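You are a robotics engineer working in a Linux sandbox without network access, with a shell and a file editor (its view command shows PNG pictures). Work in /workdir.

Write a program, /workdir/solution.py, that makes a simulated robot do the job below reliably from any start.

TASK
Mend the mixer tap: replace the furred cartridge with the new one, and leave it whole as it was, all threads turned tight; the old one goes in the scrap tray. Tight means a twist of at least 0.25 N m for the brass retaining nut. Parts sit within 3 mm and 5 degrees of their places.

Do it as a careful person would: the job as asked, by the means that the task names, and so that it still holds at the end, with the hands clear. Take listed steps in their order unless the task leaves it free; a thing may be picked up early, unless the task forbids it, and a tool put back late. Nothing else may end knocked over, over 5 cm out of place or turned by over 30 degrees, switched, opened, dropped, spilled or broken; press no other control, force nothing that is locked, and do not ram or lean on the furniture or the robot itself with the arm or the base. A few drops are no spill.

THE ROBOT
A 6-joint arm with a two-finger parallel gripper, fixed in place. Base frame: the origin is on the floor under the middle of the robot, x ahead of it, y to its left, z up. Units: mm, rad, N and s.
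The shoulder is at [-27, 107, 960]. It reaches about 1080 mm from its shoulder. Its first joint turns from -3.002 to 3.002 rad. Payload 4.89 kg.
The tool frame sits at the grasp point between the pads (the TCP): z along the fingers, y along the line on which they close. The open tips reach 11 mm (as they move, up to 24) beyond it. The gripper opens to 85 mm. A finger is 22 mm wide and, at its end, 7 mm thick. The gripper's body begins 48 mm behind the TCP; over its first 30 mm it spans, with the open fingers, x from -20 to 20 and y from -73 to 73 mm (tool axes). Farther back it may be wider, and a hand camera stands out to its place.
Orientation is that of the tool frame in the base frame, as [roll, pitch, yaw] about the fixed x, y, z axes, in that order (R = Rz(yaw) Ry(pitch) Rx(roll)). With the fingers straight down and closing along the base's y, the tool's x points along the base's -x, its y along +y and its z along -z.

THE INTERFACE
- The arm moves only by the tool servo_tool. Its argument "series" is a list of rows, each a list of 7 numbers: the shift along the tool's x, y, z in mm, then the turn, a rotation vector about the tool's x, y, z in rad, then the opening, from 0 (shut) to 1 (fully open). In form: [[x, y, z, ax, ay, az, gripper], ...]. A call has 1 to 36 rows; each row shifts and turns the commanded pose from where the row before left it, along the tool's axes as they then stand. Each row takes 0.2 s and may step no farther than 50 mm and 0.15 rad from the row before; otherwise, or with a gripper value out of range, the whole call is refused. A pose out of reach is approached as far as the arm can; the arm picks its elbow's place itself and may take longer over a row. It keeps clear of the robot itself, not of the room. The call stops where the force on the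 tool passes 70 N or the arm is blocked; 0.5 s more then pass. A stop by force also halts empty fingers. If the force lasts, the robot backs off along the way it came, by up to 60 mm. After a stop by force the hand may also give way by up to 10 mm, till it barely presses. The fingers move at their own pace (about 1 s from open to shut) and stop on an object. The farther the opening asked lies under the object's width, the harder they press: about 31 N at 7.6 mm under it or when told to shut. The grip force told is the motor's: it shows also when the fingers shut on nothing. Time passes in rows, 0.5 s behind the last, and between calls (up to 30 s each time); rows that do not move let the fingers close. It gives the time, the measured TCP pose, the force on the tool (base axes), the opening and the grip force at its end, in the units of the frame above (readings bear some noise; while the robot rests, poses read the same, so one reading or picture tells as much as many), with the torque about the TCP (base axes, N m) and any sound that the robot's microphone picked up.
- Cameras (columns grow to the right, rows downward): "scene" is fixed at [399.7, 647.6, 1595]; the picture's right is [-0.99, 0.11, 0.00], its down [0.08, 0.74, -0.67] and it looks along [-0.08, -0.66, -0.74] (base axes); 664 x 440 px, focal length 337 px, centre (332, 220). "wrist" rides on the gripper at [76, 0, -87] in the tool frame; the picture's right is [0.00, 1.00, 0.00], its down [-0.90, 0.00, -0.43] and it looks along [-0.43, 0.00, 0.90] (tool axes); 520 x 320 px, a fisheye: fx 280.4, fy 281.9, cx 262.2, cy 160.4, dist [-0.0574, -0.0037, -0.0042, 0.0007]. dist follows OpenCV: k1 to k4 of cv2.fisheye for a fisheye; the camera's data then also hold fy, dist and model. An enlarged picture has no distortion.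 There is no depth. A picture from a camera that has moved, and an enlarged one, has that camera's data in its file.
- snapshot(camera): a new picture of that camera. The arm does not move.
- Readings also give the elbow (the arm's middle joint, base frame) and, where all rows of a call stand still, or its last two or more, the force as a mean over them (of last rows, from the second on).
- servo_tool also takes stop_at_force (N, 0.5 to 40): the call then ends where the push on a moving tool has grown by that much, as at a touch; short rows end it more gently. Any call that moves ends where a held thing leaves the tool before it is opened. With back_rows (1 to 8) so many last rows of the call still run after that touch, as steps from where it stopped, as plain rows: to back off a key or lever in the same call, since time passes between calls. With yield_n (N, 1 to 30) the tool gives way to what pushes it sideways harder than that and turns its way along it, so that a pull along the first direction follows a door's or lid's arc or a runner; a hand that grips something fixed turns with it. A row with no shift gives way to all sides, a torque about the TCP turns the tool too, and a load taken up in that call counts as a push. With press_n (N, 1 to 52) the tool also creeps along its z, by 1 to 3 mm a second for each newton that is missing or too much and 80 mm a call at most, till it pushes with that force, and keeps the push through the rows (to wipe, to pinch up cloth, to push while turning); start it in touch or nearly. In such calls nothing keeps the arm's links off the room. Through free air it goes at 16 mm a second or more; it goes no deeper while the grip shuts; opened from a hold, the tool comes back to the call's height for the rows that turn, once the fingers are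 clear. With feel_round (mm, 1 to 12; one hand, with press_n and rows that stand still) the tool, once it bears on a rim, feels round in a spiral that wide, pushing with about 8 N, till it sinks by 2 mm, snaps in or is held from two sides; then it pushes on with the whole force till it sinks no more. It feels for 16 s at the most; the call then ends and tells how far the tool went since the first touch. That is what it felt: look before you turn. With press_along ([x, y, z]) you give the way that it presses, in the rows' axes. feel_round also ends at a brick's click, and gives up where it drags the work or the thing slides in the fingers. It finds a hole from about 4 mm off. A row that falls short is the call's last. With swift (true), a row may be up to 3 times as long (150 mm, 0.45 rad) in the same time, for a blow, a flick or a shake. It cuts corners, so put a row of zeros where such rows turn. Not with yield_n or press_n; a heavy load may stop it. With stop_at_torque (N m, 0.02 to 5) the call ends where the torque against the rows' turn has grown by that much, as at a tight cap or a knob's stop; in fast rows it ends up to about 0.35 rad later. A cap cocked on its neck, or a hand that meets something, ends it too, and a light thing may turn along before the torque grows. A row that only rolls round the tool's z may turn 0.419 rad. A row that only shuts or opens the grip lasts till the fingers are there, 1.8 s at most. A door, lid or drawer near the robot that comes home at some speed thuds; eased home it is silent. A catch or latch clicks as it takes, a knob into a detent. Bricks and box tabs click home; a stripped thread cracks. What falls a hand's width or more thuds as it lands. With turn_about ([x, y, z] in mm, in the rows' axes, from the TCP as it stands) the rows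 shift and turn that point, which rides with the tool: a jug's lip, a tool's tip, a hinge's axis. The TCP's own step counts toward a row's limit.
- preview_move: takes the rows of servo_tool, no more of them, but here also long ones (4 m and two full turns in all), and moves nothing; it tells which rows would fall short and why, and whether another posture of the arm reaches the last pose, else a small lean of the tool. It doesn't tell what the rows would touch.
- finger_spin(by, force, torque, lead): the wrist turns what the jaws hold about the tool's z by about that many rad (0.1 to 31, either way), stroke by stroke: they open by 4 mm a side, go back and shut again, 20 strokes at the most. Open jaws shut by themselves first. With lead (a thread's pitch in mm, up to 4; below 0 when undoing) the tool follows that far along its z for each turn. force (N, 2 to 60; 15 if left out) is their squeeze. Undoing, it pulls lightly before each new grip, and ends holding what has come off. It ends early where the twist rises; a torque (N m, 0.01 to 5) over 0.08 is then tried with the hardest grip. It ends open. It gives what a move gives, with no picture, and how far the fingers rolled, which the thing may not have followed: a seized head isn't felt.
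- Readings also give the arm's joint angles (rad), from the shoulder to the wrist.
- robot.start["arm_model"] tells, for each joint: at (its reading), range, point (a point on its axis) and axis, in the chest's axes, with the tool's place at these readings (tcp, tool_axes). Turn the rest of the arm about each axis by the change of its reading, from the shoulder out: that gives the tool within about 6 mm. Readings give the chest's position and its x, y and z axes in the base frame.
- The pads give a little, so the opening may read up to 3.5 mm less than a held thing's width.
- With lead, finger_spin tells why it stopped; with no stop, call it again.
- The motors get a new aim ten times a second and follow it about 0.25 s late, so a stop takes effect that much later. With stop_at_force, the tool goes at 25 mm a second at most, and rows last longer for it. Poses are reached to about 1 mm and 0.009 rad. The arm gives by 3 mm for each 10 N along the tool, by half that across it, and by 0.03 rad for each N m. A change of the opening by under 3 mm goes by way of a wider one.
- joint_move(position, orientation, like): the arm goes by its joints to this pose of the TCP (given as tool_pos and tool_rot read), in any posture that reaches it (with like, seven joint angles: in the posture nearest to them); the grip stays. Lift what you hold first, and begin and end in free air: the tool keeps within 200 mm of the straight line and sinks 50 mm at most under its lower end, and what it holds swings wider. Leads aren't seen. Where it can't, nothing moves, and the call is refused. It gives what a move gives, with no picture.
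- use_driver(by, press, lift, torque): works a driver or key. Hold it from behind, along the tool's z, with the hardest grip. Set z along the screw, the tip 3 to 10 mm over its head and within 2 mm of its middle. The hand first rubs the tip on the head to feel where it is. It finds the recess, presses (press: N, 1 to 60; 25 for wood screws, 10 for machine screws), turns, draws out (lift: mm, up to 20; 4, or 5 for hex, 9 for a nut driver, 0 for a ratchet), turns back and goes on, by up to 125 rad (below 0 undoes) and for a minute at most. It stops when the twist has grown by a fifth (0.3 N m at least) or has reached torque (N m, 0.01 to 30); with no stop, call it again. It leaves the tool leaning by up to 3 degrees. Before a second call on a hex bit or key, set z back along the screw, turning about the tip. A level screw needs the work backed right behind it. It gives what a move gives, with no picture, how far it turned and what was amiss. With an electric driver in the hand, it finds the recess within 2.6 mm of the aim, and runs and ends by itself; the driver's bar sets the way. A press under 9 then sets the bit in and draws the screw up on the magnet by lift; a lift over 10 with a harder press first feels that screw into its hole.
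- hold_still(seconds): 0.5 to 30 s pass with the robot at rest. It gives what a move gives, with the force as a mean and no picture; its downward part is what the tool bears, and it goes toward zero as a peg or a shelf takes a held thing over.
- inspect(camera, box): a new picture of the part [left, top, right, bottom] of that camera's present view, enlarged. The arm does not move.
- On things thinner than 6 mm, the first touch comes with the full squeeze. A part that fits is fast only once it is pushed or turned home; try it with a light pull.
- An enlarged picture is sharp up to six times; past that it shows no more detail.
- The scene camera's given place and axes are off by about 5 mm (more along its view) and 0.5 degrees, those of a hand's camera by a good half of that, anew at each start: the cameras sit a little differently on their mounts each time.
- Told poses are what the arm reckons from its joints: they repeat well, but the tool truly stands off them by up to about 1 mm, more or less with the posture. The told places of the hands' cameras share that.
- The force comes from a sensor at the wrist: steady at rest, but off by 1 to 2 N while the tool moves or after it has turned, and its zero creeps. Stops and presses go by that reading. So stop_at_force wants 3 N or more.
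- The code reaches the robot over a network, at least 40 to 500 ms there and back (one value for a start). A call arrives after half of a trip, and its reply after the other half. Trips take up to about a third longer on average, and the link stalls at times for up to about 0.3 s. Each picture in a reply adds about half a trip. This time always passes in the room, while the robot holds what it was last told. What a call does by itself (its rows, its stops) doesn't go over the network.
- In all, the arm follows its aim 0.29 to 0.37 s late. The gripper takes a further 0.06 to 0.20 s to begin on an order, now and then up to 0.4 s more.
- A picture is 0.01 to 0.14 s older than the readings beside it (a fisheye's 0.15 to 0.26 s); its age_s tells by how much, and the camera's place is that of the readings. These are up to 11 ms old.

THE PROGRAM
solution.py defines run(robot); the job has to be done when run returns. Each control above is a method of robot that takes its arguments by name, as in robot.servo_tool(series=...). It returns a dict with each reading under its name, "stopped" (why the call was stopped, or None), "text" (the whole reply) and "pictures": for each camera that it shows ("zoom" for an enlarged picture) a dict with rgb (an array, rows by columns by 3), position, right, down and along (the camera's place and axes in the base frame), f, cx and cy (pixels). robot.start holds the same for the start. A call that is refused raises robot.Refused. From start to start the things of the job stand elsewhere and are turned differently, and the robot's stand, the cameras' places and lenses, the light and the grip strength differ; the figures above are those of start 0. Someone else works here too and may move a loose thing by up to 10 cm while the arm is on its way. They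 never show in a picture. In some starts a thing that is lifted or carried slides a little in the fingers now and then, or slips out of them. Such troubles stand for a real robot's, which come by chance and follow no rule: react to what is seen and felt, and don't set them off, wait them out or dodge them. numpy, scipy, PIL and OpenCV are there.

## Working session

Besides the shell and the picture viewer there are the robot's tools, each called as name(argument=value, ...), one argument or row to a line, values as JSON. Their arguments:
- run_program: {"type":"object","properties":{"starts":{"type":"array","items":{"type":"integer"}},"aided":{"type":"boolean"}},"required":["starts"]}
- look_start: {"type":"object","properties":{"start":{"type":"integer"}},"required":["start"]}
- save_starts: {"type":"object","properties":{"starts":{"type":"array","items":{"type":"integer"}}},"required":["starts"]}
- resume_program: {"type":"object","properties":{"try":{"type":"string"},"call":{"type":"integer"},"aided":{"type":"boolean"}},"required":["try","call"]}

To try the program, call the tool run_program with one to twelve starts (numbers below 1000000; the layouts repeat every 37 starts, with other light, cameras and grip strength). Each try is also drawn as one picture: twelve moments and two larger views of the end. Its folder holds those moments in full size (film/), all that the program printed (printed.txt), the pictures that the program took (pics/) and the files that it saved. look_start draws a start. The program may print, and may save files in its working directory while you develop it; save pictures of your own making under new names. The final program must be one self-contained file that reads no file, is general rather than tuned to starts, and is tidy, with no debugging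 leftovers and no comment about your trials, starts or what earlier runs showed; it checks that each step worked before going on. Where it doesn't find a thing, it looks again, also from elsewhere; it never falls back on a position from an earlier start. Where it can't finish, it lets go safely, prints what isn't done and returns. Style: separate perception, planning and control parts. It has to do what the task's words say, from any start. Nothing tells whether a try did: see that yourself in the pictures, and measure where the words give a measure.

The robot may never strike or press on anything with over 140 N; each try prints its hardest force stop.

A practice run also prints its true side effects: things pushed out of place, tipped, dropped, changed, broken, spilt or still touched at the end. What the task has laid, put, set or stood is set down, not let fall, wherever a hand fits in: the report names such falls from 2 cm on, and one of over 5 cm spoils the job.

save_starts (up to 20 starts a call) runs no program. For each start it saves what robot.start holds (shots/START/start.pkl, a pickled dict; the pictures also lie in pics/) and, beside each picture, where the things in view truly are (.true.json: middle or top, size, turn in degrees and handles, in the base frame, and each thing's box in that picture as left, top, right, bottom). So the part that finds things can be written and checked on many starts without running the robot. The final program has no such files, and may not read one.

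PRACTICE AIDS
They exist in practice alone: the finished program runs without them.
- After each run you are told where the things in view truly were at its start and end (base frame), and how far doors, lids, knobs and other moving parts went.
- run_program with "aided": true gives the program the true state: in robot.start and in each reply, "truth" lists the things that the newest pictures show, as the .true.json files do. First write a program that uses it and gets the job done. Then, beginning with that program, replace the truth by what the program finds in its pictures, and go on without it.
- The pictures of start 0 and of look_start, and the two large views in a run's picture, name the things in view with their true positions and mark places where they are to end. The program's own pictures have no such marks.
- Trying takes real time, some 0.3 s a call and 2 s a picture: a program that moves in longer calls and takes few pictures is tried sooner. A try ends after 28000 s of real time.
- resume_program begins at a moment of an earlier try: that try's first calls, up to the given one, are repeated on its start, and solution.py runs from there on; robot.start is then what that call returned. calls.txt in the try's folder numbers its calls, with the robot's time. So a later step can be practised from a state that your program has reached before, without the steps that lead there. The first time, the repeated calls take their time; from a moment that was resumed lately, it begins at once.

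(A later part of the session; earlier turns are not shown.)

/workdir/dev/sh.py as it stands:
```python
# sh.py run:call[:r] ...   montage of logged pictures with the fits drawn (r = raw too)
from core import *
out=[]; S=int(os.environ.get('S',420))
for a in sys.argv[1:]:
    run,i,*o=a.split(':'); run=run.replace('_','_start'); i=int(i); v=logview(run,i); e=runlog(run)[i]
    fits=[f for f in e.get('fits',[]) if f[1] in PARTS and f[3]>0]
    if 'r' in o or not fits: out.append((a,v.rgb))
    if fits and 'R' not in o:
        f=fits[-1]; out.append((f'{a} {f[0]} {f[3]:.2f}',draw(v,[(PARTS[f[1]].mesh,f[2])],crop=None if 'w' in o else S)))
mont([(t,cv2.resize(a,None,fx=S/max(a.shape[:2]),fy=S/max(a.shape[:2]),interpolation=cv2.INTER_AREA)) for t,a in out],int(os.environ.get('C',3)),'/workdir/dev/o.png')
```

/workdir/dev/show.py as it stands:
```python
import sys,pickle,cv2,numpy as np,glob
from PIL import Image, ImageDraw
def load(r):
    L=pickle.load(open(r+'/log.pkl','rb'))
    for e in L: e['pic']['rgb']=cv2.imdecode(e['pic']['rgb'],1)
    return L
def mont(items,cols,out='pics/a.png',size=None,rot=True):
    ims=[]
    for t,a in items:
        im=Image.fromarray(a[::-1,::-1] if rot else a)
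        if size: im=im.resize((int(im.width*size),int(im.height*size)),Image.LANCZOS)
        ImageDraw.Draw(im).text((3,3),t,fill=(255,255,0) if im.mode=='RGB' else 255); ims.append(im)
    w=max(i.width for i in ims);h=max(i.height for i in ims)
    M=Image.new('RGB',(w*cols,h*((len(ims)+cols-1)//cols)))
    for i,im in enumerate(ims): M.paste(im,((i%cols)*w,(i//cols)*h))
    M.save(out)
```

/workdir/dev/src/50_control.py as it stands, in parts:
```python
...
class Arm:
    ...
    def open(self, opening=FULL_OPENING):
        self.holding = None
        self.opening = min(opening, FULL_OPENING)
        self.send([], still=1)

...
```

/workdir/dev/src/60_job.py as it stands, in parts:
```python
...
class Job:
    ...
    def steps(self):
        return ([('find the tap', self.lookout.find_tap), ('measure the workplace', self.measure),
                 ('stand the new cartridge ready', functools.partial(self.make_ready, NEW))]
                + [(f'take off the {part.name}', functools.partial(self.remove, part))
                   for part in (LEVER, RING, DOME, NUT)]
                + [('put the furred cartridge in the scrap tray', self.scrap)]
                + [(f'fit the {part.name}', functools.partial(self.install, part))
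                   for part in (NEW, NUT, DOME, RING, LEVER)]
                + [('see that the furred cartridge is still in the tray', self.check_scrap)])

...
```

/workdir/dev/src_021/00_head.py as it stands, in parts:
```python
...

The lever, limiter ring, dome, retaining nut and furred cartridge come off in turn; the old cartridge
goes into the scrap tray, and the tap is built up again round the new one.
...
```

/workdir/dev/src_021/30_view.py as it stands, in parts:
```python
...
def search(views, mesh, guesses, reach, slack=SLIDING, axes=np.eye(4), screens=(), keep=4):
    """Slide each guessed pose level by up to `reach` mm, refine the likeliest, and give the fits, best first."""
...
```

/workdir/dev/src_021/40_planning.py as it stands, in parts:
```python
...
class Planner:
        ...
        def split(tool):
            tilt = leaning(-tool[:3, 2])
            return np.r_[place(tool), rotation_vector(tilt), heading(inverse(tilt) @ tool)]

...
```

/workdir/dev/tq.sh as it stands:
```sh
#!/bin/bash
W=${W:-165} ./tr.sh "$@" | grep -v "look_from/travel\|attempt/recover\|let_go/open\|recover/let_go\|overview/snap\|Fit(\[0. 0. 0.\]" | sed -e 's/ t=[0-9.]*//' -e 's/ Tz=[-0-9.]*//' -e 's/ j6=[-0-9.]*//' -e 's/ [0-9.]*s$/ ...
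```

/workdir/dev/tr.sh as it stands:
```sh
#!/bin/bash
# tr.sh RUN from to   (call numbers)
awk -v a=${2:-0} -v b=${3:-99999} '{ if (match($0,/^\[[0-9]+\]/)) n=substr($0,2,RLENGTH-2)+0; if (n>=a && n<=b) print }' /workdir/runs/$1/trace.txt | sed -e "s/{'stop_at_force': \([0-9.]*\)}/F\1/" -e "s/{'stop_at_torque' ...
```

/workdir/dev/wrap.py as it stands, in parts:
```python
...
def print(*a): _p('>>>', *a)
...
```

```bash
cd /workdir/dev; W=200 ./tr.sh 028_start25 30 52 | sed -e 's/ j6=[-0-9.]*//' | cut -c1-200; grep -h PEEK ../runs/028*/trace.txt | sort | awk '{$1="";print}' | tr '\n' ';' | sed 's/limiter//g; s/retaining//g; s/new cartridge/c/g; s/  */ /g'
```

```text
[30] look_at/close_up inspect
[31] look_from/travel n5 t=67.4 p=[632.4 -342.1 909.6] F=[-0.8 -0.1 -0.1] Tz=-0.01 w=85.2 
[32] look_at/close_up inspect
 * fit_anyhow new cartridge -> Fit([ 683. -393. 750.4] b[ 69.7 169.9 0.8] h-154.8 l0.7 q=0.78/0.75 seen=879) 2.9s
 * examine new cartridge -> [ 683.3 -393.3 749.8] b[ 69.3 169.9 0.2] h-154.8 l0.7 4.6s
 * fitting_grasp new cartridge -> Grasp([ 0. -0. 53.5] z[-0.0 0.0 -1.0] y[-0.0 1.0 0.0] 51) 0.2s
>>> Done: stand the new cartridge ready.
[33] look_from/travel n1 t=72.1 p=[632.5 -342.3 939.5] F=[-0.6 -0.2 -0.7] Tz=-0.06 w=85.2 
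[34] look_from/travel n8 t=74.5 p=[852.7 -321.9 985.0] F=[-0.4 0.0 -0.4] Tz=-0.03 w=85.2 
[35] measure_tap/close_up inspect
 * fit_tap -> Fit([ 853.2 -322.8 749.1] b[-0.7 -0.2 -0.5] h0.1 l0.1 q=0.81/0.73 seen=558) 0.3s
 * fit_on_tap lever -> Fit([ 853. -322.7 902.7] b[ -0.5 -0.1 153.1] h0.0 l0.5 q=0.83/0.77 seen=526) 0.9s
 * check_tap lever -> [ 0.1 -0. 153.1] r[-0.2 0.5 -0.1] 1.2s
[36] close_on/travel n2 t=78.0 p=[852.9 -323.2 981.0] F=[0.5 0.1 0.1] Tz=0.01 w=65.3 
[37] close_on/feel n11 F5 t=81.1 p=[852.8 -323.6 927.5] F=[-0.2 -0.1 -0.2] Tz=0.01 w=65.3 
[38] close_on/settle n2 t=82.4 p=[853.1 -323.2 926.1] F=[0.0 -0.5 -0.4] Tz=0.0 w=65.3 
[39] close_on/grip n1 t=84.1 p=[853.4 -322.9 926.3] F=[0.2 -0.2 -0.2] Tz=-0.01 w=48.8 
[40] lift_off/take_off n5 t=86.0 p=[853.4 -323.3 933.8] F=[-0.3 -0.1 -1.6] Tz=-0.04 w=48.8 pop 
[41] lift_off/take_off n9 t=89.1 p=[853.3 -323.2 983.2] F=[-0.3 0.1 -0.6] Tz=-0.04 w=34.3 thud stopped in row 9: the held thing left the tool; the commanded pose is now the measured one 
>>> Setback (take off the lever): the part has slipped from the fingers.
[42] attempt/recover n6 t=91.2 p=[853.4 -323.2 983.2] F=[-0.3 0.0 -0.5] Tz=-0.03 w=34.3 thud 
[43] let_go/open n1 t=92.7 p=[853.4 -323.1 983.2] F=[0.0 0.0 -0.3] Tz=-0.03 w=50.3 
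[44] recover/let_go n4 t=94.4 p=[853.6 -323.1 1037.9] F=[-0.1 0.3 -0.7] Tz=-0.02 w=50.3 
[45] look_from/travel n3 t=96.0 p=[825.5 -295.7 1062.0] F=[-0.3 -0.4 -0.2] Tz=-0.03 w=85.2 
[46] look_at/close_up inspect
 TRUE heat limiter ring [852.0 -322.0 906.0] -134.0 0 [901.0 912.0]
 TRUE brass retaining nut [852.0 -322.0 885.0] -135.0 0 [877.0 894.0]
 TRUE tap lever [181.0 -85.0 62.0] 93.0 174 [35.0 89.0]
 TRUE furred cartridge [852.0 -322.0 887.0] -135.0 0 [847.0 927.0]
[47] look_from/travel n8 t=111.1 p=[859.2 -254.1 1056.9] F=[0.1 0.5 0.0] Tz=-0.07 w=85.2 
[48] look_at/close_up inspect
 * fit_anyhow lever -> Fit([ 853. -321. 908.8] b[ 0.7 -1.3 159.2] h-89.8 l33.4 q=0.26/0.18 seen=1061) 4.0s
 * examine lever -> None 16.4s
[49] look_from/travel n8 t=118.1 p=[814.3 -283.8 991.4] F=[0.1 -0.1 0.0] Tz=0.0 w=85.2 
[50] look_at/close_up inspect
[51] look_from/travel n11 t=124.3 p=[831.9 -266.9 990.8] F=[1.0 0.6 0.3] Tz=-0.04 w=85.2 
[52] look_at/close_up inspect
 * fit_anyhow lever -> Fit([ 864.9 -279.5 849.1] b[ 21.7 -39.1 99.5] h-9.8 l93.0 q=0.34/0.15 seen=939) 3.1s
 * fit_anyhow lever -> Fit([ 842.4 -312.1 841.5] b[14.5 -0.1 91.9] h2.7 l14.6 q=0.36/0.30 seen=919) 3.7s
 * examine lever -> None 26.4s
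 dome -0.0 [ 0. -0.2 0. ]; dome -0.3 [-0.2 -0.2 -0.2]; dome 0.1 [ 0.1 -0.1 0.1]; dome 0.1 [-0.4 -0.3 -0.3]; dome 0.2 [-0.1 -0.4 -0.1]; dome 0.6 [ 0. -0.4 -0. ]; dome 0.6 [-0.3 -0.1 -0.2]; dome 2.9 [-0.2 0.1 -0.2]; dome 3.2 [ 0.1 -0.1 0. ]; dome 3.4 [ 0.1 -0.3 0. ]; lever 0.0 [0.2 0.2 0.2]; lever 0.1 [ 0.1 -0.3 0. ]; lever 0.3 [-0.1 0.2 -0.1]; lever 0.4 [-0.2 -0.1 -0.1]; lever 1.7 [ 0. -0.1 0. ]; lever 1.7 [0. 0.1 0. ]; lever 1.8 [-0.1 -0. -0. ]; lever 13.6 [-0.2 -0.3 -0.1]; ring -0.1 [ 0. 0.4 -0.1]; ring -0.4 [ 8.6 0.5 -8.8]; ring -0.4 [ 8.6 0.6 -9. ]; ring 0.0 [ 0.1 0.2 -0. ]; ring 0.2 [ 8.4 -0.2 -9.7]; ring 0.2 [0.2 0.1 0.1]; ring 0.3 [ 0.1 0.1 -0. ]; ring 0.3 [ 0.2 -0. 0.1]; ring 0.3 [ 7.4 0.6 -7.1]; ring 0.3 [ 9.1 -0. -9. ]; ring 0.3 [ 9.4 -0.2 -9.8]; ring 0.3 [0.2 0. 0. ]; ring 0.9 [0.3 0.1 0.1]; ring 1.0 [0.3 0.3 0.1]; c -0.0 [ 0.1 0.2 -0.2]; c -0.1 [ 0.4 -0.1 -0.1]; c -0.3 [0.2 0.1 0. ]; c -0.5 [0.4 0.2 0.1]; c 0.0 [ 0.4 -0.1 -0.1]; c 0.0 [-0. 0. -0.3]; c 0.1 [ 0. 0.1 -0.3]; c 0.1 [ 0.1 0. -0.3]; c 0.2 [ 0.2 0.1 -0.1]; c 0.4 [ 0.2 -0.2 -0.1]; c 0.5 [ 0.2 -0. 0.1]; c 0.5 [ 0.5 0.3 -0.1]; c 0.6 [ 0.3 -0. 0.2]; c 0.6 [0.3 0.7 0. ]; c 25.9 [0. 0.2 0.1]; nut 12.1 [0.1 0.3 0.1]; nut 12.2 [-0.2 0. -0.1]; nut 12.3 [0.1 0. 0.1]; nut 12.5 [ 0.4 -0. 0.3]; nut 12.8 [ 0.4 -0.1 0.3]; nut 15.1 [0.1 0.1 2.6]; nut 4.6 [ 0.2 -0.1 0.1]; nut 4.7 [ 0.1 -0. 0.1]; nut 4.7 [ 0.3 -0.4 0.2]; nut 4.7 [0.5 0.2 0.3]; nut 4.8 [0. 0.1 0. ]; nut 4.8 [0.3 0. 0.2]; nut 4.9 [ 0.3 -0.1 0.2];
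```

```bash
cd /workdir/dev; n=$(grep -B3 "does not go home" ../runs/028_start12/trace.txt | grep -o "^\[[0-9]*\]" | tail -1 | tr -d '[]'); W=170 ./tq.sh 028_start12 $((n-16)) $((n+4)); echo; W=170 ./tq.sh 028_start29 181 225
```

```text
[404] close_on/settle n2 p=[949.8 -107.5 771.1] F=[-0.3 0.2 -0.7] w=69.9 
[405] close_on/settle n2 p=[949.8 -107.5 771.2] F=[-0.4 0.1 -0.1] w=69.9 
[406] close_on/grip n1 p=[949.8 -107.5 771.3] F=[-0.4 0.1 0.1] w=53.6 
[407] bring/pick n6 p=[950.4 -108.1 800.6] F=[0.1 0.2 -0.6] w=53.6 
[408] bring/travel n6 p=[951.0 -108.1 914.4] F=[0.2 0.1 -0.6] w=53.2 
[409] bring/travel n17 p=[852.7 -321.0 970.2] F=[1.0 -0.9 -1.1] w=53.2 
[410] look_in_hand/close_up inspect
 TRUE chrome dome cover [854.0 -322.0 966.0] 32.0 0 [953.0 980.0]
 * fit_held dome -> Fit([ 853.7 -321.4 953. ] b[ -1.4 -0.9 204.9] h-0.6 l0.4 q=0.77/0.76 seen=471)
[411] insert/feel n14 F5 p=[852.6 -320.2 914.7] F=[0.1 -0.1 0.4] w=53.2 
[412] insert/settle n2 p=[852.4 -320.2 913.7] F=[-0.2 -0.2 0.1] w=53.2 
[413] insert/feel n32 F4.5 p=[852.0 -320.4 894.6] F=[-0.4 -0.3 0.5] w=53.2 STOP28
[414] look_in_hand/close_up inspect
 TRUE chrome dome cover [853.0 -322.0 891.0] 33.0 0 [878.0 904.0]
 * fit_held dome -> Fit([ 852.8 -321.1 877.4] b[ -0.5 -0.4 129.3] h-0.1 l0.1 q=0.78/0.76 seen=379)
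PEEK dome 3.4 [ 0.1 -0.3 0. ]
[415] push_on/press n16 {'press_n': 14} p=[852.0 -320.5 894.4] F=[-2.9 1.5 14.2] w=53.2 
[416] look_in_hand/close_up inspect
 TRUE new cartridge [853.0 -321.0 887.0] -136.0 0 [847.0 927.0]
 TRUE tap lever [882.0 -165.0 770.0] -135.0 0 [749.0 790.0]
 * fit_held dome -> Fit([ 853. -321.1 877.2] b[ -0.6 -0.6 129.1] h-0.2 l0.2 q=0.77/0.76 seen=378)
PEEK dome 3.2 [ 0.1 -0.1 0. ]
[417] look_in_hand/close_up inspect
 TRUE brass retaining nut [853.0 -322.0 885.0] -134.0 0 [877.0 894.0]
 * fit_held dome -> Fit([ 853. -321. 877.2] b[ -0.7 -0.7 129.1] h-0.2 l0.3 q=0.80/0.77 seen=375)
[418] push_on/press n28 {'press_n': 19.599999999999998} p=[852.3 -320.8 894.1] F=[-2.2 -0.4 18.3] w=53.2 
[419] look_in_hand/close_up inspect
 TRUE chrome dome cover [853.0 -322.0 891.0] 33.0 1 [877.0 904.0]
 * fit_held dome -> Fit([ 853.6 -321.6 877.2] b[ -1.5 -0.7 129.1] h0.3 l0.5 q=0.80/0.78 seen=378)
PEEK dome 2.9 [-0.2 0.1 -0.2]
[420] look_in_hand/close_up inspect
 * fit_held dome -> Fit([ 853.7 -321.5 877.2] b[ -1.5 -0.8 129.1] h0.3 l0.5 q=0.79/0.76 seen=380)
>>> Setback (fit the dome): the dome does not go home.
[422] recover/rise n3 p=[852.7 -320.5 927.3] F=[-0.5 -0.1 -0.4] w=53.2 
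[423] set_down/travel n2 p=[852.8 -320.8 964.7] F=[0.0 0.1 -0.9] w=53.2 
[424] set_down/travel n12 p=[649.4 -388.0 965.2] F=[0.1 0.4 0.0] w=53.2 

[181] set_down/travel n4 p=[943.7 -243.5 825.6] F=[0.5 -0.7 -0.6] w=58.7 thud DROP: the held thing left the tool 
>>> DROP 181 retaining nut [ -10. -120. 77.]
>>> Setback (take off the retaining nut): the part has slipped from the fingers.
[186] look
 TRUE brass retaining nut [947.0 -247.0 758.0] 135.0 0 [749.0 766.0]
[188] look
 * fit_anyhow retaining nut -> Fit([ 947. -246.8 749.7] b[ -14.6 -120. 0.7] h-149.9 l0.5 q=0.82/0.78 seen=1005)
 * examine retaining nut -> [ 947.3 -246.9 749.2] b[ -14.8 -120.1 0.2] h-149.9 l0.5
 * fitting_grasp retaining nut -> None
 * regrasp retaining nut -> (Grasp([-4.9 -0. 26.7] z[0.26 0.0 -0.97] y[0.0 1.0 0.0] 58) [ 947.4 -247.1 749. ] b[ -15. -120. 0.] h-179.9 l0.0)
[189] close_on/travel n6 p=[929.3 -242.4 859.6] F=[0.5 0.7 0.5] w=58.3 
[190] close_on/travel n2 p=[929.2 -242.7 829.4] F=[0.8 0.5 -0.1] w=58.3 
[191] close_on/feel n11 F5 p=[942.8 -245.4 777.2] F=[-0.4 -0.3 0.2] w=58.3 
[192] close_on/settle n2 p=[942.7 -246.4 776.0] F=[-0.3 -0.8 -0.2] w=58.3 
[193] close_on/settle n2 p=[942.6 -245.3 776.3] F=[-0.5 0.0 0.1] w=58.3 
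[194] close_on/grip n1 p=[942.6 -245.3 776.5] F=[-0.3 -0.1 0.2] w=42.0 
[195] make_ready/pick n5 p=[942.7 -245.3 799.5] F=[-0.2 0.0 -0.9] w=42.0 
[196] set_down/travel n5 p=[942.1 -245.1 879.0] F=[-0.1 -0.2 -1.1] w=42.0 
[197] set_down/travel n6 p=[943.7 -243.2 878.9] F=[-0.3 -0.7 -0.6] w=42.0 
[198] set_down/travel n4 p=[944.2 -243.2 826.3] F=[0.0 -1.2 -0.8] w=42.0 
[199] set_down/feel n10 F5 p=[944.3 -243.6 782.1] F=[-0.4 0.1 0.3] w=42.0 
[200] set_down/feel n12 F4 p=[944.2 -243.6 776.4] F=[0.0 0.5 0.2] w=42.0 STOP7
[202] set_down/let_go n4 p=[933.3 -233.0 829.7] F=[0.4 -0.3 -1.1] w=58.3 
[205] look
 TRUE brass retaining nut [948.0 -247.0 758.0] 105.0 0 [749.0 766.0]
 * fit_standing retaining nut -> Fit([ 948. -247.1 749.3] b[ -15.4 -120.5 0.3] h179.9 l0.0 q=0.91/0.88 seen=472)
 * examine retaining nut -> [ 948.1 -247.2 749. ] b[ -15.6 -120.5 0. ] h179.9 l0.0
 * fitting_grasp retaining nut -> None
 * regrasp retaining nut -> (Grasp([-4. 2.3 25.8] z[0.22 -0.13 -0.97] y[0.5 0.87 0.0] 64) [ 947.4 -247.1 749. ] b[ -15. -120. 0.] h-149.9 l0.0)
[206] close_on/travel n6 p=[943.2 -228.4 858.2] F=[0.0 -0.9 -0.6] w=65.1 
[207] close_on/travel n2 p=[943.2 -229.0 827.2] F=[-0.6 -0.7 -1.1] w=65.1 
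[208] close_on/feel n11 F5 p=[947.1 -242.1 776.1] F=[0.2 0.0 0.4] w=65.1 
[209] close_on/settle n2 p=[947.5 -243.1 774.2] F=[0.1 -0.3 0.6] w=65.1 
[210] close_on/settle n2 p=[947.5 -243.1 774.4] F=[0.0 -0.4 0.5] w=65.1 
[211] close_on/settle n2 p=[947.2 -242.8 775.3] F=[0.4 -0.2 0.2] w=65.1 
[212] close_on/grip n1 p=[947.2 -242.8 775.4] F=[0.1 -0.3 0.5] w=48.4 
[213] make_ready/pick n5 p=[947.1 -242.7 798.3] F=[0.0 -0.3 -0.6] w=48.4 
[214] set_down/travel n4 p=[946.4 -242.2 877.9] F=[0.1 -0.3 -0.7] w=48.4 
[215] set_down/travel n6 p=[943.7 -243.6 878.0] F=[0.4 0.6 -0.2] w=48.4 
[216] set_down/travel n4 p=[944.0 -243.7 825.8] F=[0.4 0.8 0.4] w=48.4 
[217] set_down/feel n10 F5 p=[943.9 -243.1 779.8] F=[0.6 0.8 -0.9] w=48.4 
[218] set_down/feel n12 F4 p=[944.0 -243.3 775.6] F=[-0.5 -0.4 -0.5] w=48.4 STOP7
[220] set_down/let_go n4 p=[934.2 -233.6 828.2] F=[-0.3 -0.5 -1.0] w=64.9 
[223] look
 TRUE brass retaining nut [947.0 -246.0 758.0] 135.0 0 [749.0 766.0]
 * fit_standing retaining nut -> Fit([ 947.5 -246.6 748.8] b[ -14.7 -120.5 -0.2] h-150.0 l0.0 q=0.90/0.86 seen=500)
 * examine retaining nut -> [ 947.4 -246.5 749. ] b[ -14.6 -120.5 0. ] h-150.0 l0.0
 * fitting_grasp retaining nut -> None
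 * regrasp retaining nut -> (Grasp([-2.4 4.2 26.7] z[0.13 -0.22 -0.97] y[0.87 0.5 0.0] 58) [ 947.4 -247.1 749. ] b[ -15. -120. 0.] h-119.9 l0.0)
[224] close_on/travel n6 p=[941.8 -227.9 858.5] F=[-0.4 -0.8 -0.7] w=58.3 
[225] close_on/travel n2 p=[942.9 -228.0 828.9] F=[-0.6 -1.2 -0.5] w=58.3 
```

```bash
cd /workdir/dev; sed -n '/^class Grasp/,$p' src/40_planning.py | python -c "
import sys,re
s=sys.stdin.read(); s=re.sub(r'class World:.*?\n\n\n','',s,flags=re.S); print(s)"
```

```text
class Grasp:
    in_part: np.ndarray   # the tool's pose in the part's frame
    width: float
    opening: float


def grasp_pose(width, around, swing, height, depth):
    """The tool in a part's frame: fingers closing across the axis at a height, their tips `depth` beyond it."""
    return shift(z=height) @ turn(z=around) @ turn(y=swing) @ FINGERS_DOWN @ shift(z=depth - fingertips(width))


def usual_grasp(part, around=0.0, spare=16):
    """From straight above, as the part is held to be fitted."""
    return Grasp(grasp_pose(part.width, around, 0, part.tips, 0), part.width, part.width + spare)


def drawn_back(tool, distance=55):
    return tool @ shift(z=-distance)


CAMERA = np.array([76.0, 0.0, -87.0])
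SIGHT = np.array([-np.sin(19 * DEG), 0.0, np.cos(19 * DEG)])
CRUISE = 90       # the least height over the board at which anything is moved sideways
MOST_LEAN = 61 * DEG


class Planner:
    def __init__(self, world, shoulder):
        self.world = world
        self.shoulder = shoulder

    def posture(self, tool):
        return Posture(self.shoulder, tool)

    def lowered(self, tool):
        """The pose, brought down as far as is needed for the arm to reach it."""
        return shift(z=min(0, self.posture(tool).headroom)) @ tool

    def between(self, start, goal, step):
        """Poses on a straight way; the hand turns the way round that its wrist allows."""
        def split(tool):
            tilt = leaning(-tool[:3, 2])
            return np.r_[place(tool), rotation_vector(tilt), heading(inverse(tilt) @ tool)]

        first, last = self.posture(start), self.posture(goal)
        by_joints = (last.swing - last.roll) - (first.swing - first.roll)
        a, b = split(start), split(goal)
        b[6] = a[6] + by_joints + wrap(b[6] - a[6] - by_joints)
        count = int(max(length((b - a)[:3]) / step, (length((b - a)[3:6]) + abs(b[6] - a[6])) / 0.14)) + 1
        return [shift(*c[:3]) @ turn(*c[3:6]) @ turn(z=c[6]) @ FINGERS_DOWN for c in np.linspace(a, b, count + 1)]

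    def route(self, start, goal, opening, step):
        """The lowest clear way from above the start to above the goal, or None."""
        world = self.world
        things, ground = world.things(), world.ground()
        held = sagging = np.zeros((0, 3))
        if world.held:
            held = apply(world.in_hand, world.held.mesh.ends.mean(1)[::5])
            sagging = np.r_[held, held + (0, 0, world.held.sag)]

        def clear(tool, load, margin, cruise):
            posture = self.posture(tool)
            balls = np.r_[posture.balls(opening), as_balls(apply(tool, load))]
            return (posture.possible and balls[balls[:, 3] == 0, 2].min() > world.level + cruise
                    and min(things.gap(balls), ground.gap(balls)) > margin)

        for terms in ((sagging, 14, CRUISE), (sagging, 8, 45), (held, 3, 15)):
            for z in np.arange(min(start[2, 3], goal[2, 3]), max(start[2, 3], goal[2, 3], world.level + 350) + 1, 10):
                poses = self.between(*(at_height(end, max(z, end[2, 3])) for end in (start, goal)), step)
                poses = [self.lowered(pose) for pose in poses]
                if all(clear(pose, *terms) for pose in poses[-1:] + poses[:-1]):
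                    return poses
        return None

    def routes(self, start, goal, opening, step):
        """The legs of a way to the goal: straight if that is clear, or else by the open space before the board."""
        for stops in ([], *([pose] for pose in self.overview_poses(self.world.board))):
            legs = [self.route(a, b, opening, step) for a, b in zip([start, *stops], [*stops, goal])]
            if all(legs):
                return legs
        raise Setback('there is no clear way for the arm')

    def overview_poses(self, board):
        poses = []
        for aside in (0, 170, -170):
            options = (board @ shift(ahead, aside, 380) @ FINGERS_DOWN for ahead in (210, 250, 170, 300, 120, 360))
            poses += itertools.islice((pose for pose in options if self.posture(pose).possible), 1)
        return poses

    def viewpoint(self, point, azimuth, apart_from=None):
        """A pose from which the hand camera sees the point well, as near to the given side as can be."""
        things, ground, screens = self.world.things(), self.world.ground(), self.world.meshes()
        probes = point + loop(22, 5)[::6]
        options = []
        for distance, tilt, aside in itertools.product((240, 300, 380), (0, 15, 30, 45), range(-180, 180, 20)):
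            tool = turn(z=azimuth + aside * DEG) @ turn(y=tilt * DEG) @ FINGERS_DOWN
            tool = moved_to(tool, point - apply(tool, CAMERA + distance * SIGHT))
            options.append((distance / 2 + 1.5 * tilt + abs(aside) / 2, tool))
        options.sort(key=lambda option: option[0])
        for may_hide in (0, 0.5, 1):
            for _, tool in options:
                posture, eye = self.posture(tool), apply(tool, CAMERA)
                if not posture.possible or apart_from is not None and unit(eye - point) @ unit(apart_from - point) > 0.9:
                    continue
                balls = posture.balls(FULL_OPENING)
                if things.gap(balls) > 16 and ground.gap(balls) > 40 and np.any(
                        [mesh.hides(pose, eye, probes) for mesh, pose in screens], 0).mean() <= may_hide:
                    return tool
        return None

    def room(self, tool, grasp, things):
        """The gap to other things while the hand comes to this pose and closes; below 0 if it cannot."""
        for miss in self.world.misses:
            change = inverse(miss) @ tool
            if length(place(change)) < 3 and min(abs(change[1, 1]), change[2, 2]) > np.cos(9 * DEG):
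                return -1
        ground = self.world.ground()
        gaps = []
        for back, opening in ((0, grasp.opening), (0, grasp.width), (25, grasp.opening), (55, grasp.opening)):
            posture = self.posture(drawn_back(tool, back))
            if not posture.possible:
                return -1
            balls = posture.balls(opening)
            gaps.append(things.gap(balls) - 1 - back / 14)
            if gaps[-1] < 0 or ground.gap(balls) < 1:
                return -1
        return min(gaps)

    def fitting_pose(self, part, in_hand, seat):
        """The tool's pose with the held part on its seat, the camera as near to the spout's side as can be."""
        poses = spun(seat, 2 * np.pi, part.period) if part in (OLD, NEW, NUT) else [seat]
        tools = [pose @ inverse(in_hand) for pose in poses]
        return min(tools, key=lambda tool: abs(wrap(heading(tool) - heading(seat))))

    def fitting_grasp(self, part, pose):
        """The best usual grasp of a loose part in this pose, or None if it lies so that there is none."""
        if lean(pose) > 30 * DEG:
            return None
        things = self.world.things(without=part)
        options = []
        for around, spare in itertools.product(np.arange(-180, 180, 60 if part is NUT else 15) * DEG, (16, 7)):
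            grasp = usual_grasp(part, around, spare)
            tool = pose @ grasp.in_part
            fitting = self.fitting_pose(part, inverse(grasp.in_part), self.world.seat(part))
            if part is LEVER and abs(np.sin(around)) > 0.3 or not self.posture(fitting).possible:
                continue
            room = self.room(tool, grasp, things)
            if room >= 0:
                turned = abs(self.posture(tool).roll) + 2 * abs(wrap(heading(fitting) - heading(self.world.tap)))
                askew = abs(np.sin(around)) if part is LEVER else 0
                options.append((turned + 4 * askew - 0.3 * min(room, 15) - 0.3 * spare, grasp))
        return min(options, key=lambda option: option[0])[1] if options else None

    @staticmethod
    def other_grasps(part, pose):
        """Grasps across the part's axis, from any side that the hand can lean to, with what each costs."""
        level_way = 0 if part is NUT else np.arctan2(pose[2, 1], pose[2, 0])
        low, high = part.band
        heights = (high - 12, high - 18) if part in (OLD, NEW) else ((low + high) / 2, low + 2, high - 2)
        for around, swing in itertools.product(range(0, 360, 30 if part is NUT else 15), range(-180, 180, 15)):
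            attitude = pose @ grasp_pose(0, level_way + around * DEG, swing * DEG, 0, 0)
            tilt, slope = lean(attitude @ FINGERS_DOWN), abs(attitude[2, 1])
            if tilt > MOST_LEAN or slope > 0.55:
                continue
            width = part.width / np.cos(30 * DEG) if part is NUT and around % 60 else part.width
            for (rank, height), depth, spare in itertools.product(enumerate(heights), (8, 3, 0), (16, 7)):
                grasp = Grasp(grasp_pose(width, level_way + around * DEG, swing * DEG, height, depth),
                              width, width + spare)
                yield tilt ** 2 + 2 * slope + 0.15 * rank - 0.04 * depth - 0.04 * spare, grasp

    @staticmethod
    def ways_to_put(part, pose, grasp):
        """Leans of the hand that bring the grasped part nearer to standing, with what each costs."""
        for tilt in np.arange(-60, 46, 15) * DEG:
            attitude = turn(y=tilt) @ FINGERS_DOWN @ inverse(grasp.in_part)
            if lean(attitude) < part.rights + DEG:
                yield tilt ** 2 + 2 * lean(attitude), attitude
            elif lean(pose) > 125 * DEG and abs(lean(attitude) - np.pi / 2) < DEG:
                top = part.mesh.lowest(FINGERS_DOWN @ moved_to(attitude, (0, 0, 0)))
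                if part is not LEVER or attitude[2, 0] > -0.2:
                    yield tilt ** 2 + 4 - 0.03 * top, attitude

    def workable(self, part, pose, options):
        """Those of the (cost, grasp, attitude) for which there is room to pick up and put down, the cheapest first."""
        things, itself = self.world.things(without=part), Obstacles([(part.solids, pose)])
        for _, grasp, attitude in sorted(options, key=lambda option: option[0]):
            tool = pose @ grasp.in_part
            put = resting(part.mesh, attitude, np.zeros(3)) @ grasp.in_part
            if (apply(put, hand_points(round(grasp.width)))[:, 2].min() > 1
                    and itself.gap(as_balls(apply(tool, hand_points(round(grasp.width + 5), 3)))) > 0.5
                    and self.room(tool, grasp, things) >= 0):
                yield grasp, attitude

    def rightings(self, part, pose):
        return self.workable(part, pose, [(cost + more, grasp, attitude)
                                          for cost, grasp in self.other_grasps(part, pose)
                                          for more, attitude in self.ways_to_put(part, pose, grasp)])

    def regrasp(self, part, pose):
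        """A grasp of a part that lies badly, and where to put it down: nearer to standing, or else with more room."""
        for grasp, attitude in itertools.islice(self.rightings(part, pose), 12):
            for goal in self.parkings(part, attitude, grasp):
                return grasp, goal
        shifts = self.workable(part, pose, [(cost, grasp, pose) for cost, grasp in self.other_grasps(part, pose)])
        for grasp, attitude in itertools.islice(shifts, 3):
            for goal in itertools.islice(self.parkings(part, attitude, grasp), 0, 40, 3):
                if next(self.rightings(part, goal), None):
                    return grasp, goal
        raise Setback(f'the {part.name} lies where the hand cannot get at it')

    def free_spots(self, part, radius, near):
        """Places on the board with room for something of this radius, the best first."""
        world = self.world
        things = world.things(without=part)
        options = []
        for x, y in itertools.product(*(np.arange(low + 30, high - 29, 10) for low, high in BOARD[:2])):
            point = apply(world.board, (x, y, 0))
            room = things.gap(np.array([[*point + 8 * UP, radius]]))
            rim = world.inset(point) - radius
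            span = self.posture(shift(*point + 130 * UP) @ FINGERS_DOWN).span
            if room > 10:
                options.append((0.12 * length((point - near)[:2]) - min(room, 38) - 0.4 * min(rim, 35)
                                + 0.4 * max(0, span - 760), point))
        spots = []
        for _, point in sorted(options, key=lambda option: option[0]):
            if all(length(point - other) > 18 for other in spots):
                spots.append(point)
        return spots

    def parkings(self, part, attitude, grasp):
        """Poses on the board, with this lean, in which the grasped part can be put down, the best first."""
        world = self.world
        things = world.things(without=part)
        rolls = lean(attitude) > 60 * DEG
        radius = part.mesh.radius + 15 if rolls else part.width / 2
        near = place(world.loose.get(part, world.tap))
        facing = heading(world.tap) - heading(attitude @ grasp.in_part)
        spots = self.free_spots(part, radius, near)[:30] or self.free_spots(part, part.width / 2, near)[:30]
        for margin, asides in ((12, (0,)), (12, range(-180, 180, 20)), (3, range(-180, 180, 20))):
            for point, aside in itertools.product(spots, sorted(asides, key=abs)):
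                pose = turn(z=facing + aside * DEG) @ moved_to(attitude, (0, 0, 0))
                centre = apply(pose, (0, 0, np.mean(part.band)))
                pose = moved_to(pose, point - (*centre[:2], part.mesh.lowest(pose)))
                tool = shift(z=6) @ pose @ grasp.in_part
                if (self.posture(tool).headroom > 55 and self.room(tool, grasp, things) > margin
                        and things.gap(as_balls(apply(pose, part.mesh.ends.mean(1)))) > margin + 5):
                    yield pose

    def tray_pose(self, part, grasp):
        """The pose in which the grasped part is stood in the tray, away from where the tray overhangs the board."""
        world = self.world
        things = world.things(without=part)
        facing = heading(world.tap) - heading(grasp.in_part)
        points = apply(world.tray, list(itertools.product((0, 12, -12, 22, -22), (0, 12, -12), [TRAY_FLOOR])))
        points = sorted(points, key=lambda point: length(point - points[0]) - 2 * min(world.inset(point), 25))
        for margin, point, aside in itertools.product((8, 2), points, sorted(range(-180, 180, 20), key=abs)):
            pose = shift(*point) @ turn(z=facing + aside * DEG)
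            if self.room(pose @ grasp.in_part, grasp, things) > margin:
                return pose
        return None
```

```bash
cd /workdir/dev; cat > pr.py <<'E'
from core import *
import re,collections
D=collections.defaultdict(list)
for pre in sys.argv[1:]:
  for d in sorted(glob.glob(f'/workdir/runs/{pre}*')):
    run=d.split('/')[-1]
    for l in open(d+'/trace.txt'):
        m=re.search(r"push_on/press n\d+ \{'press_n': ([\d.]+)",l)
        if m and float(m.group(1))>10: D[(round(float(m.group(1))),'snap' in l)].append(run[1:3]+'_'+run[9:])
for k in sorted(D): print(k,len(D[k]),D[k][:14])
E
python pr.py 017 018 019 021 028; grep -h "insert/feel" ../runs/0{17,18,19,21,28}*/trace.txt | grep -c snap; grep "push_on/press" ../runs/028_start12/trace.txt | cut -c1-170
```

```text
(14, False) 49 ['17_0', '17_12', '17_13', '17_18', '17_2', '17_29', '17_3', '17_33', '17_34', '17_5', '17_9', '18_14', '18_15', '18_20']
(17, False) 25 ['17_13', '17_2', '17_3', '17_33', '17_9', '18_14', '18_20', '18_23', '18_32', '19_1', '19_2', '19_3', '19_35', '19_6']
(17, True) 19 ['17_0', '17_12', '17_18', '17_29', '17_34', '17_5', '18_22', '18_25', '18_27', '18_31', '19_0', '19_13', '19_16', '19_36']
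(20, False) 1 ['28_12']
73
[308] push_on/press n16 {'press_n': 10} t=694.2 p=[853.4, -321.1, 899.4] F=[-0.9, 0.8, 8.6] Tz=0.0 w=35.0 j6=0.239   
[332] push_on/press n16 {'press_n': 4} t=740.0 p=[853.1, -321.7, 904.5] F=[-0.4, -0.2, 4.0] Tz=0.0 w=42.2 j6=0.009   
[415] push_on/press n16 {'press_n': 14} t=922.6 p=[852.0, -320.5, 894.4] F=[-2.9, 1.5, 14.2] Tz=-0.02 w=53.2 j6=0.257   
[418] push_on/press n28 {'press_n': 19.599999999999998} t=930.6 p=[852.3, -320.8, 894.1] F=[-2.2, -0.4, 18.3] Tz=0.22 w=53.2 j6=0.25   
[451] push_on/press n16 {'press_n': 14} t=993.8 p=[852.7, -321.1, 897.9] F=[-2.6, 1.1, 13.0] Tz=-0.01 w=53.2 j6=0.258   
[474] push_on/press n16 {'press_n': 6} t=1034.5 p=[853.3, -321.6, 924.7] F=[-0.7, 0.5, 5.6] Tz=-0.01 w=31.9 j6=0.262   
[503] push_on/press n16 {'press_n': 17} t=1086.0 p=[852.5, -320.8, 925.1] F=[0.1, -0.9, 15.9] Tz=0.01 w=48.6 j6=0.26 snap  
```

```bash
cd /workdir/dev; for r in 028_start26 028_start20 028_start30 028_start12 028_start2; do echo $r $(grep -B9 -m1 "cannot get at" ../runs/$r/trace.txt | grep "close_up" | grep -o "^\[[0-9]*\]" | tr -d '[]'); grep -B9 -m1 "cannot get at" ../runs/$r/trace.txt | grep "examine\|TRUE .*\(cartr\|dome\)" | cut -c1-150; done
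```

```text
028_start26 249 251
  * examine furred cartridge -> None 5.3s
  * examine furred cartridge -> [1057.7 -461.   757.3] b[-194.6 -146.     8.5] h165.8 l89.3 6.7s
028_start20 197 199
  * examine furred cartridge -> None 2.1s
  * examine furred cartridge -> [905.3 -62.8 778.5] b[  45.5 -220.5   29.4] h166.0 l174.3 4.8s
028_start30 218
     TRUE furred cartridge [901.0, 278.0, 766.0] 123.0 91 [742.0, 791.0]
  * examine furred cartridge -> [867.5 255.7 763.8] b[-37.1 118.7  14.8] h-57.6 l89.0 17.8s
028_start12 207 209
  * examine new cartridge -> None 2.0s
  * examine new cartridge -> [ 740.  -365.1  765.4] b[ 47.9 110.6  17.3] h-31.4 l82.4 6.3s
028_start2 327 329
     TRUE chrome dome cover [499.0, -151.0, 772.0] -13.0 152 [745.0, 799.0]
  * examine dome -> [ 531.7 -229.9  858. ] b[ -1.5   4.3 109.3] h4.1 l21.8 9.9s
```

```bash
cd /workdir/dev; W=150 ./tq.sh 028_start20 153 203 | grep -v "TRUE [^fs]" | head -40; W=150 ./tq.sh 028_start2 327 329 | grep fit_;  S=330 C=5 python sh.py 028_26:249:r 028_20:158:r 028_20:160 028_20:199 028_30:218:r 028_12:209:r 028_2:329
```

```text
[153] scrap/travel n10 p=[653.6 -403.1 944.9] F=[-0.4 0.2 -1.1] w=44.9 thud DROP: the held thing left the tool 
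>>> DROP 153 furred cartridge [-17. 198. 196.]
>>> Setback (put the furred cartridge in the scrap tray): the part has slipped from the fingers.
[158] look
 TRUE furred cartridge [646.0 -447.0 789.0] -174.0 58 [747.0 830.0]
 TRUE scrap tray [653.0 -401.0 764.0] -135.0 0 [749.0 779.0]
 * fit_standing furred cartridge -> Fit([ 651.6 -398.7 892.7] b[-12. 196.4 143.6] h-0.1 l0.1 q=0.20/0.09 seen=165)
[160] look
 * fit_anyhow furred cartridge -> Fit([ 671.5 -412.4 754.5] b[-35.8 192.1 5.4] h-2.3 l95.1 q=0.33/0.25 seen=311)
 * fit_anyhow furred cartridge -> Fit([ 754.1 -356.3 751.6] b[-54.6 94. 2.5] h-4.1 l95.0 q=0.38/0.28 seen=231)
 * examine furred cartridge -> None
[168] look
[170] look
 * fit_anyhow furred cartridge -> Fit([ 645.4 -451.9 793.4] b[-45.2 238.5 44.3] h-142.0 l132.1 q=0.49/0.44 seen=461)
 * fit_anyhow furred cartridge -> Fit([ 644.9 -451.9 795.6] b[-44.8 238.9 46.5] h156.9 l127.7 q=0.44/0.42 seen=509)
 * examine furred cartridge -> None
[172] look
[174] look
 * fit_anyhow furred cartridge -> Fit([ 891.4 -175.8 765.3] b[ -24.4 -130.7 16.2] h91.8 l86.8 q=0.36/0.27 seen=280)
 * fit_anyhow furred cartridge -> Fit([ 862.2 -146.8 821.2] b[ 16.7 -130.6 72.1] h4.2 l178.7 q=0.41/0.36 seen=328)
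 * examine furred cartridge -> None
[176] look
[178] look
 * fit_anyhow furred cartridge -> Fit([ 774.9 -160.2 778.3] b[ 69.1 -59.4 29.2] h-179.6 l89.5 q=0.40/0.34 seen=463)
 * examine furred cartridge -> None
[180] look
 * examine furred cartridge -> None
[182] look
[184] look
 * fit_anyhow furred cartridge -> Fit([ 670.8 -272.5 801.4] b[63.5 93.5 52.3] h-123.4 l175.4 q=0.23/0.19 seen=354)
 * examine furred cartridge -> None
[186] look
 * examine furred cartridge -> None
[188] look
 * examine furred cartridge -> None
[190] look
 * examine furred cartridge -> None
[192] look
 * examine furred cartridge -> None
[194] look
 * fit_anyhow dome -> Fit([ 531.7 -229.9 858. ] b[ -1.5 4.3 109.3] h4.1 l21.8 q=0.57/0.46 seen=424)
 * fit_anyhow dome -> Fit([ 531.7 -229.9 858. ] b[ -1.5 4.3 109.3] h-48.6 l21.7 q=0.57/0.46 seen=424)
```

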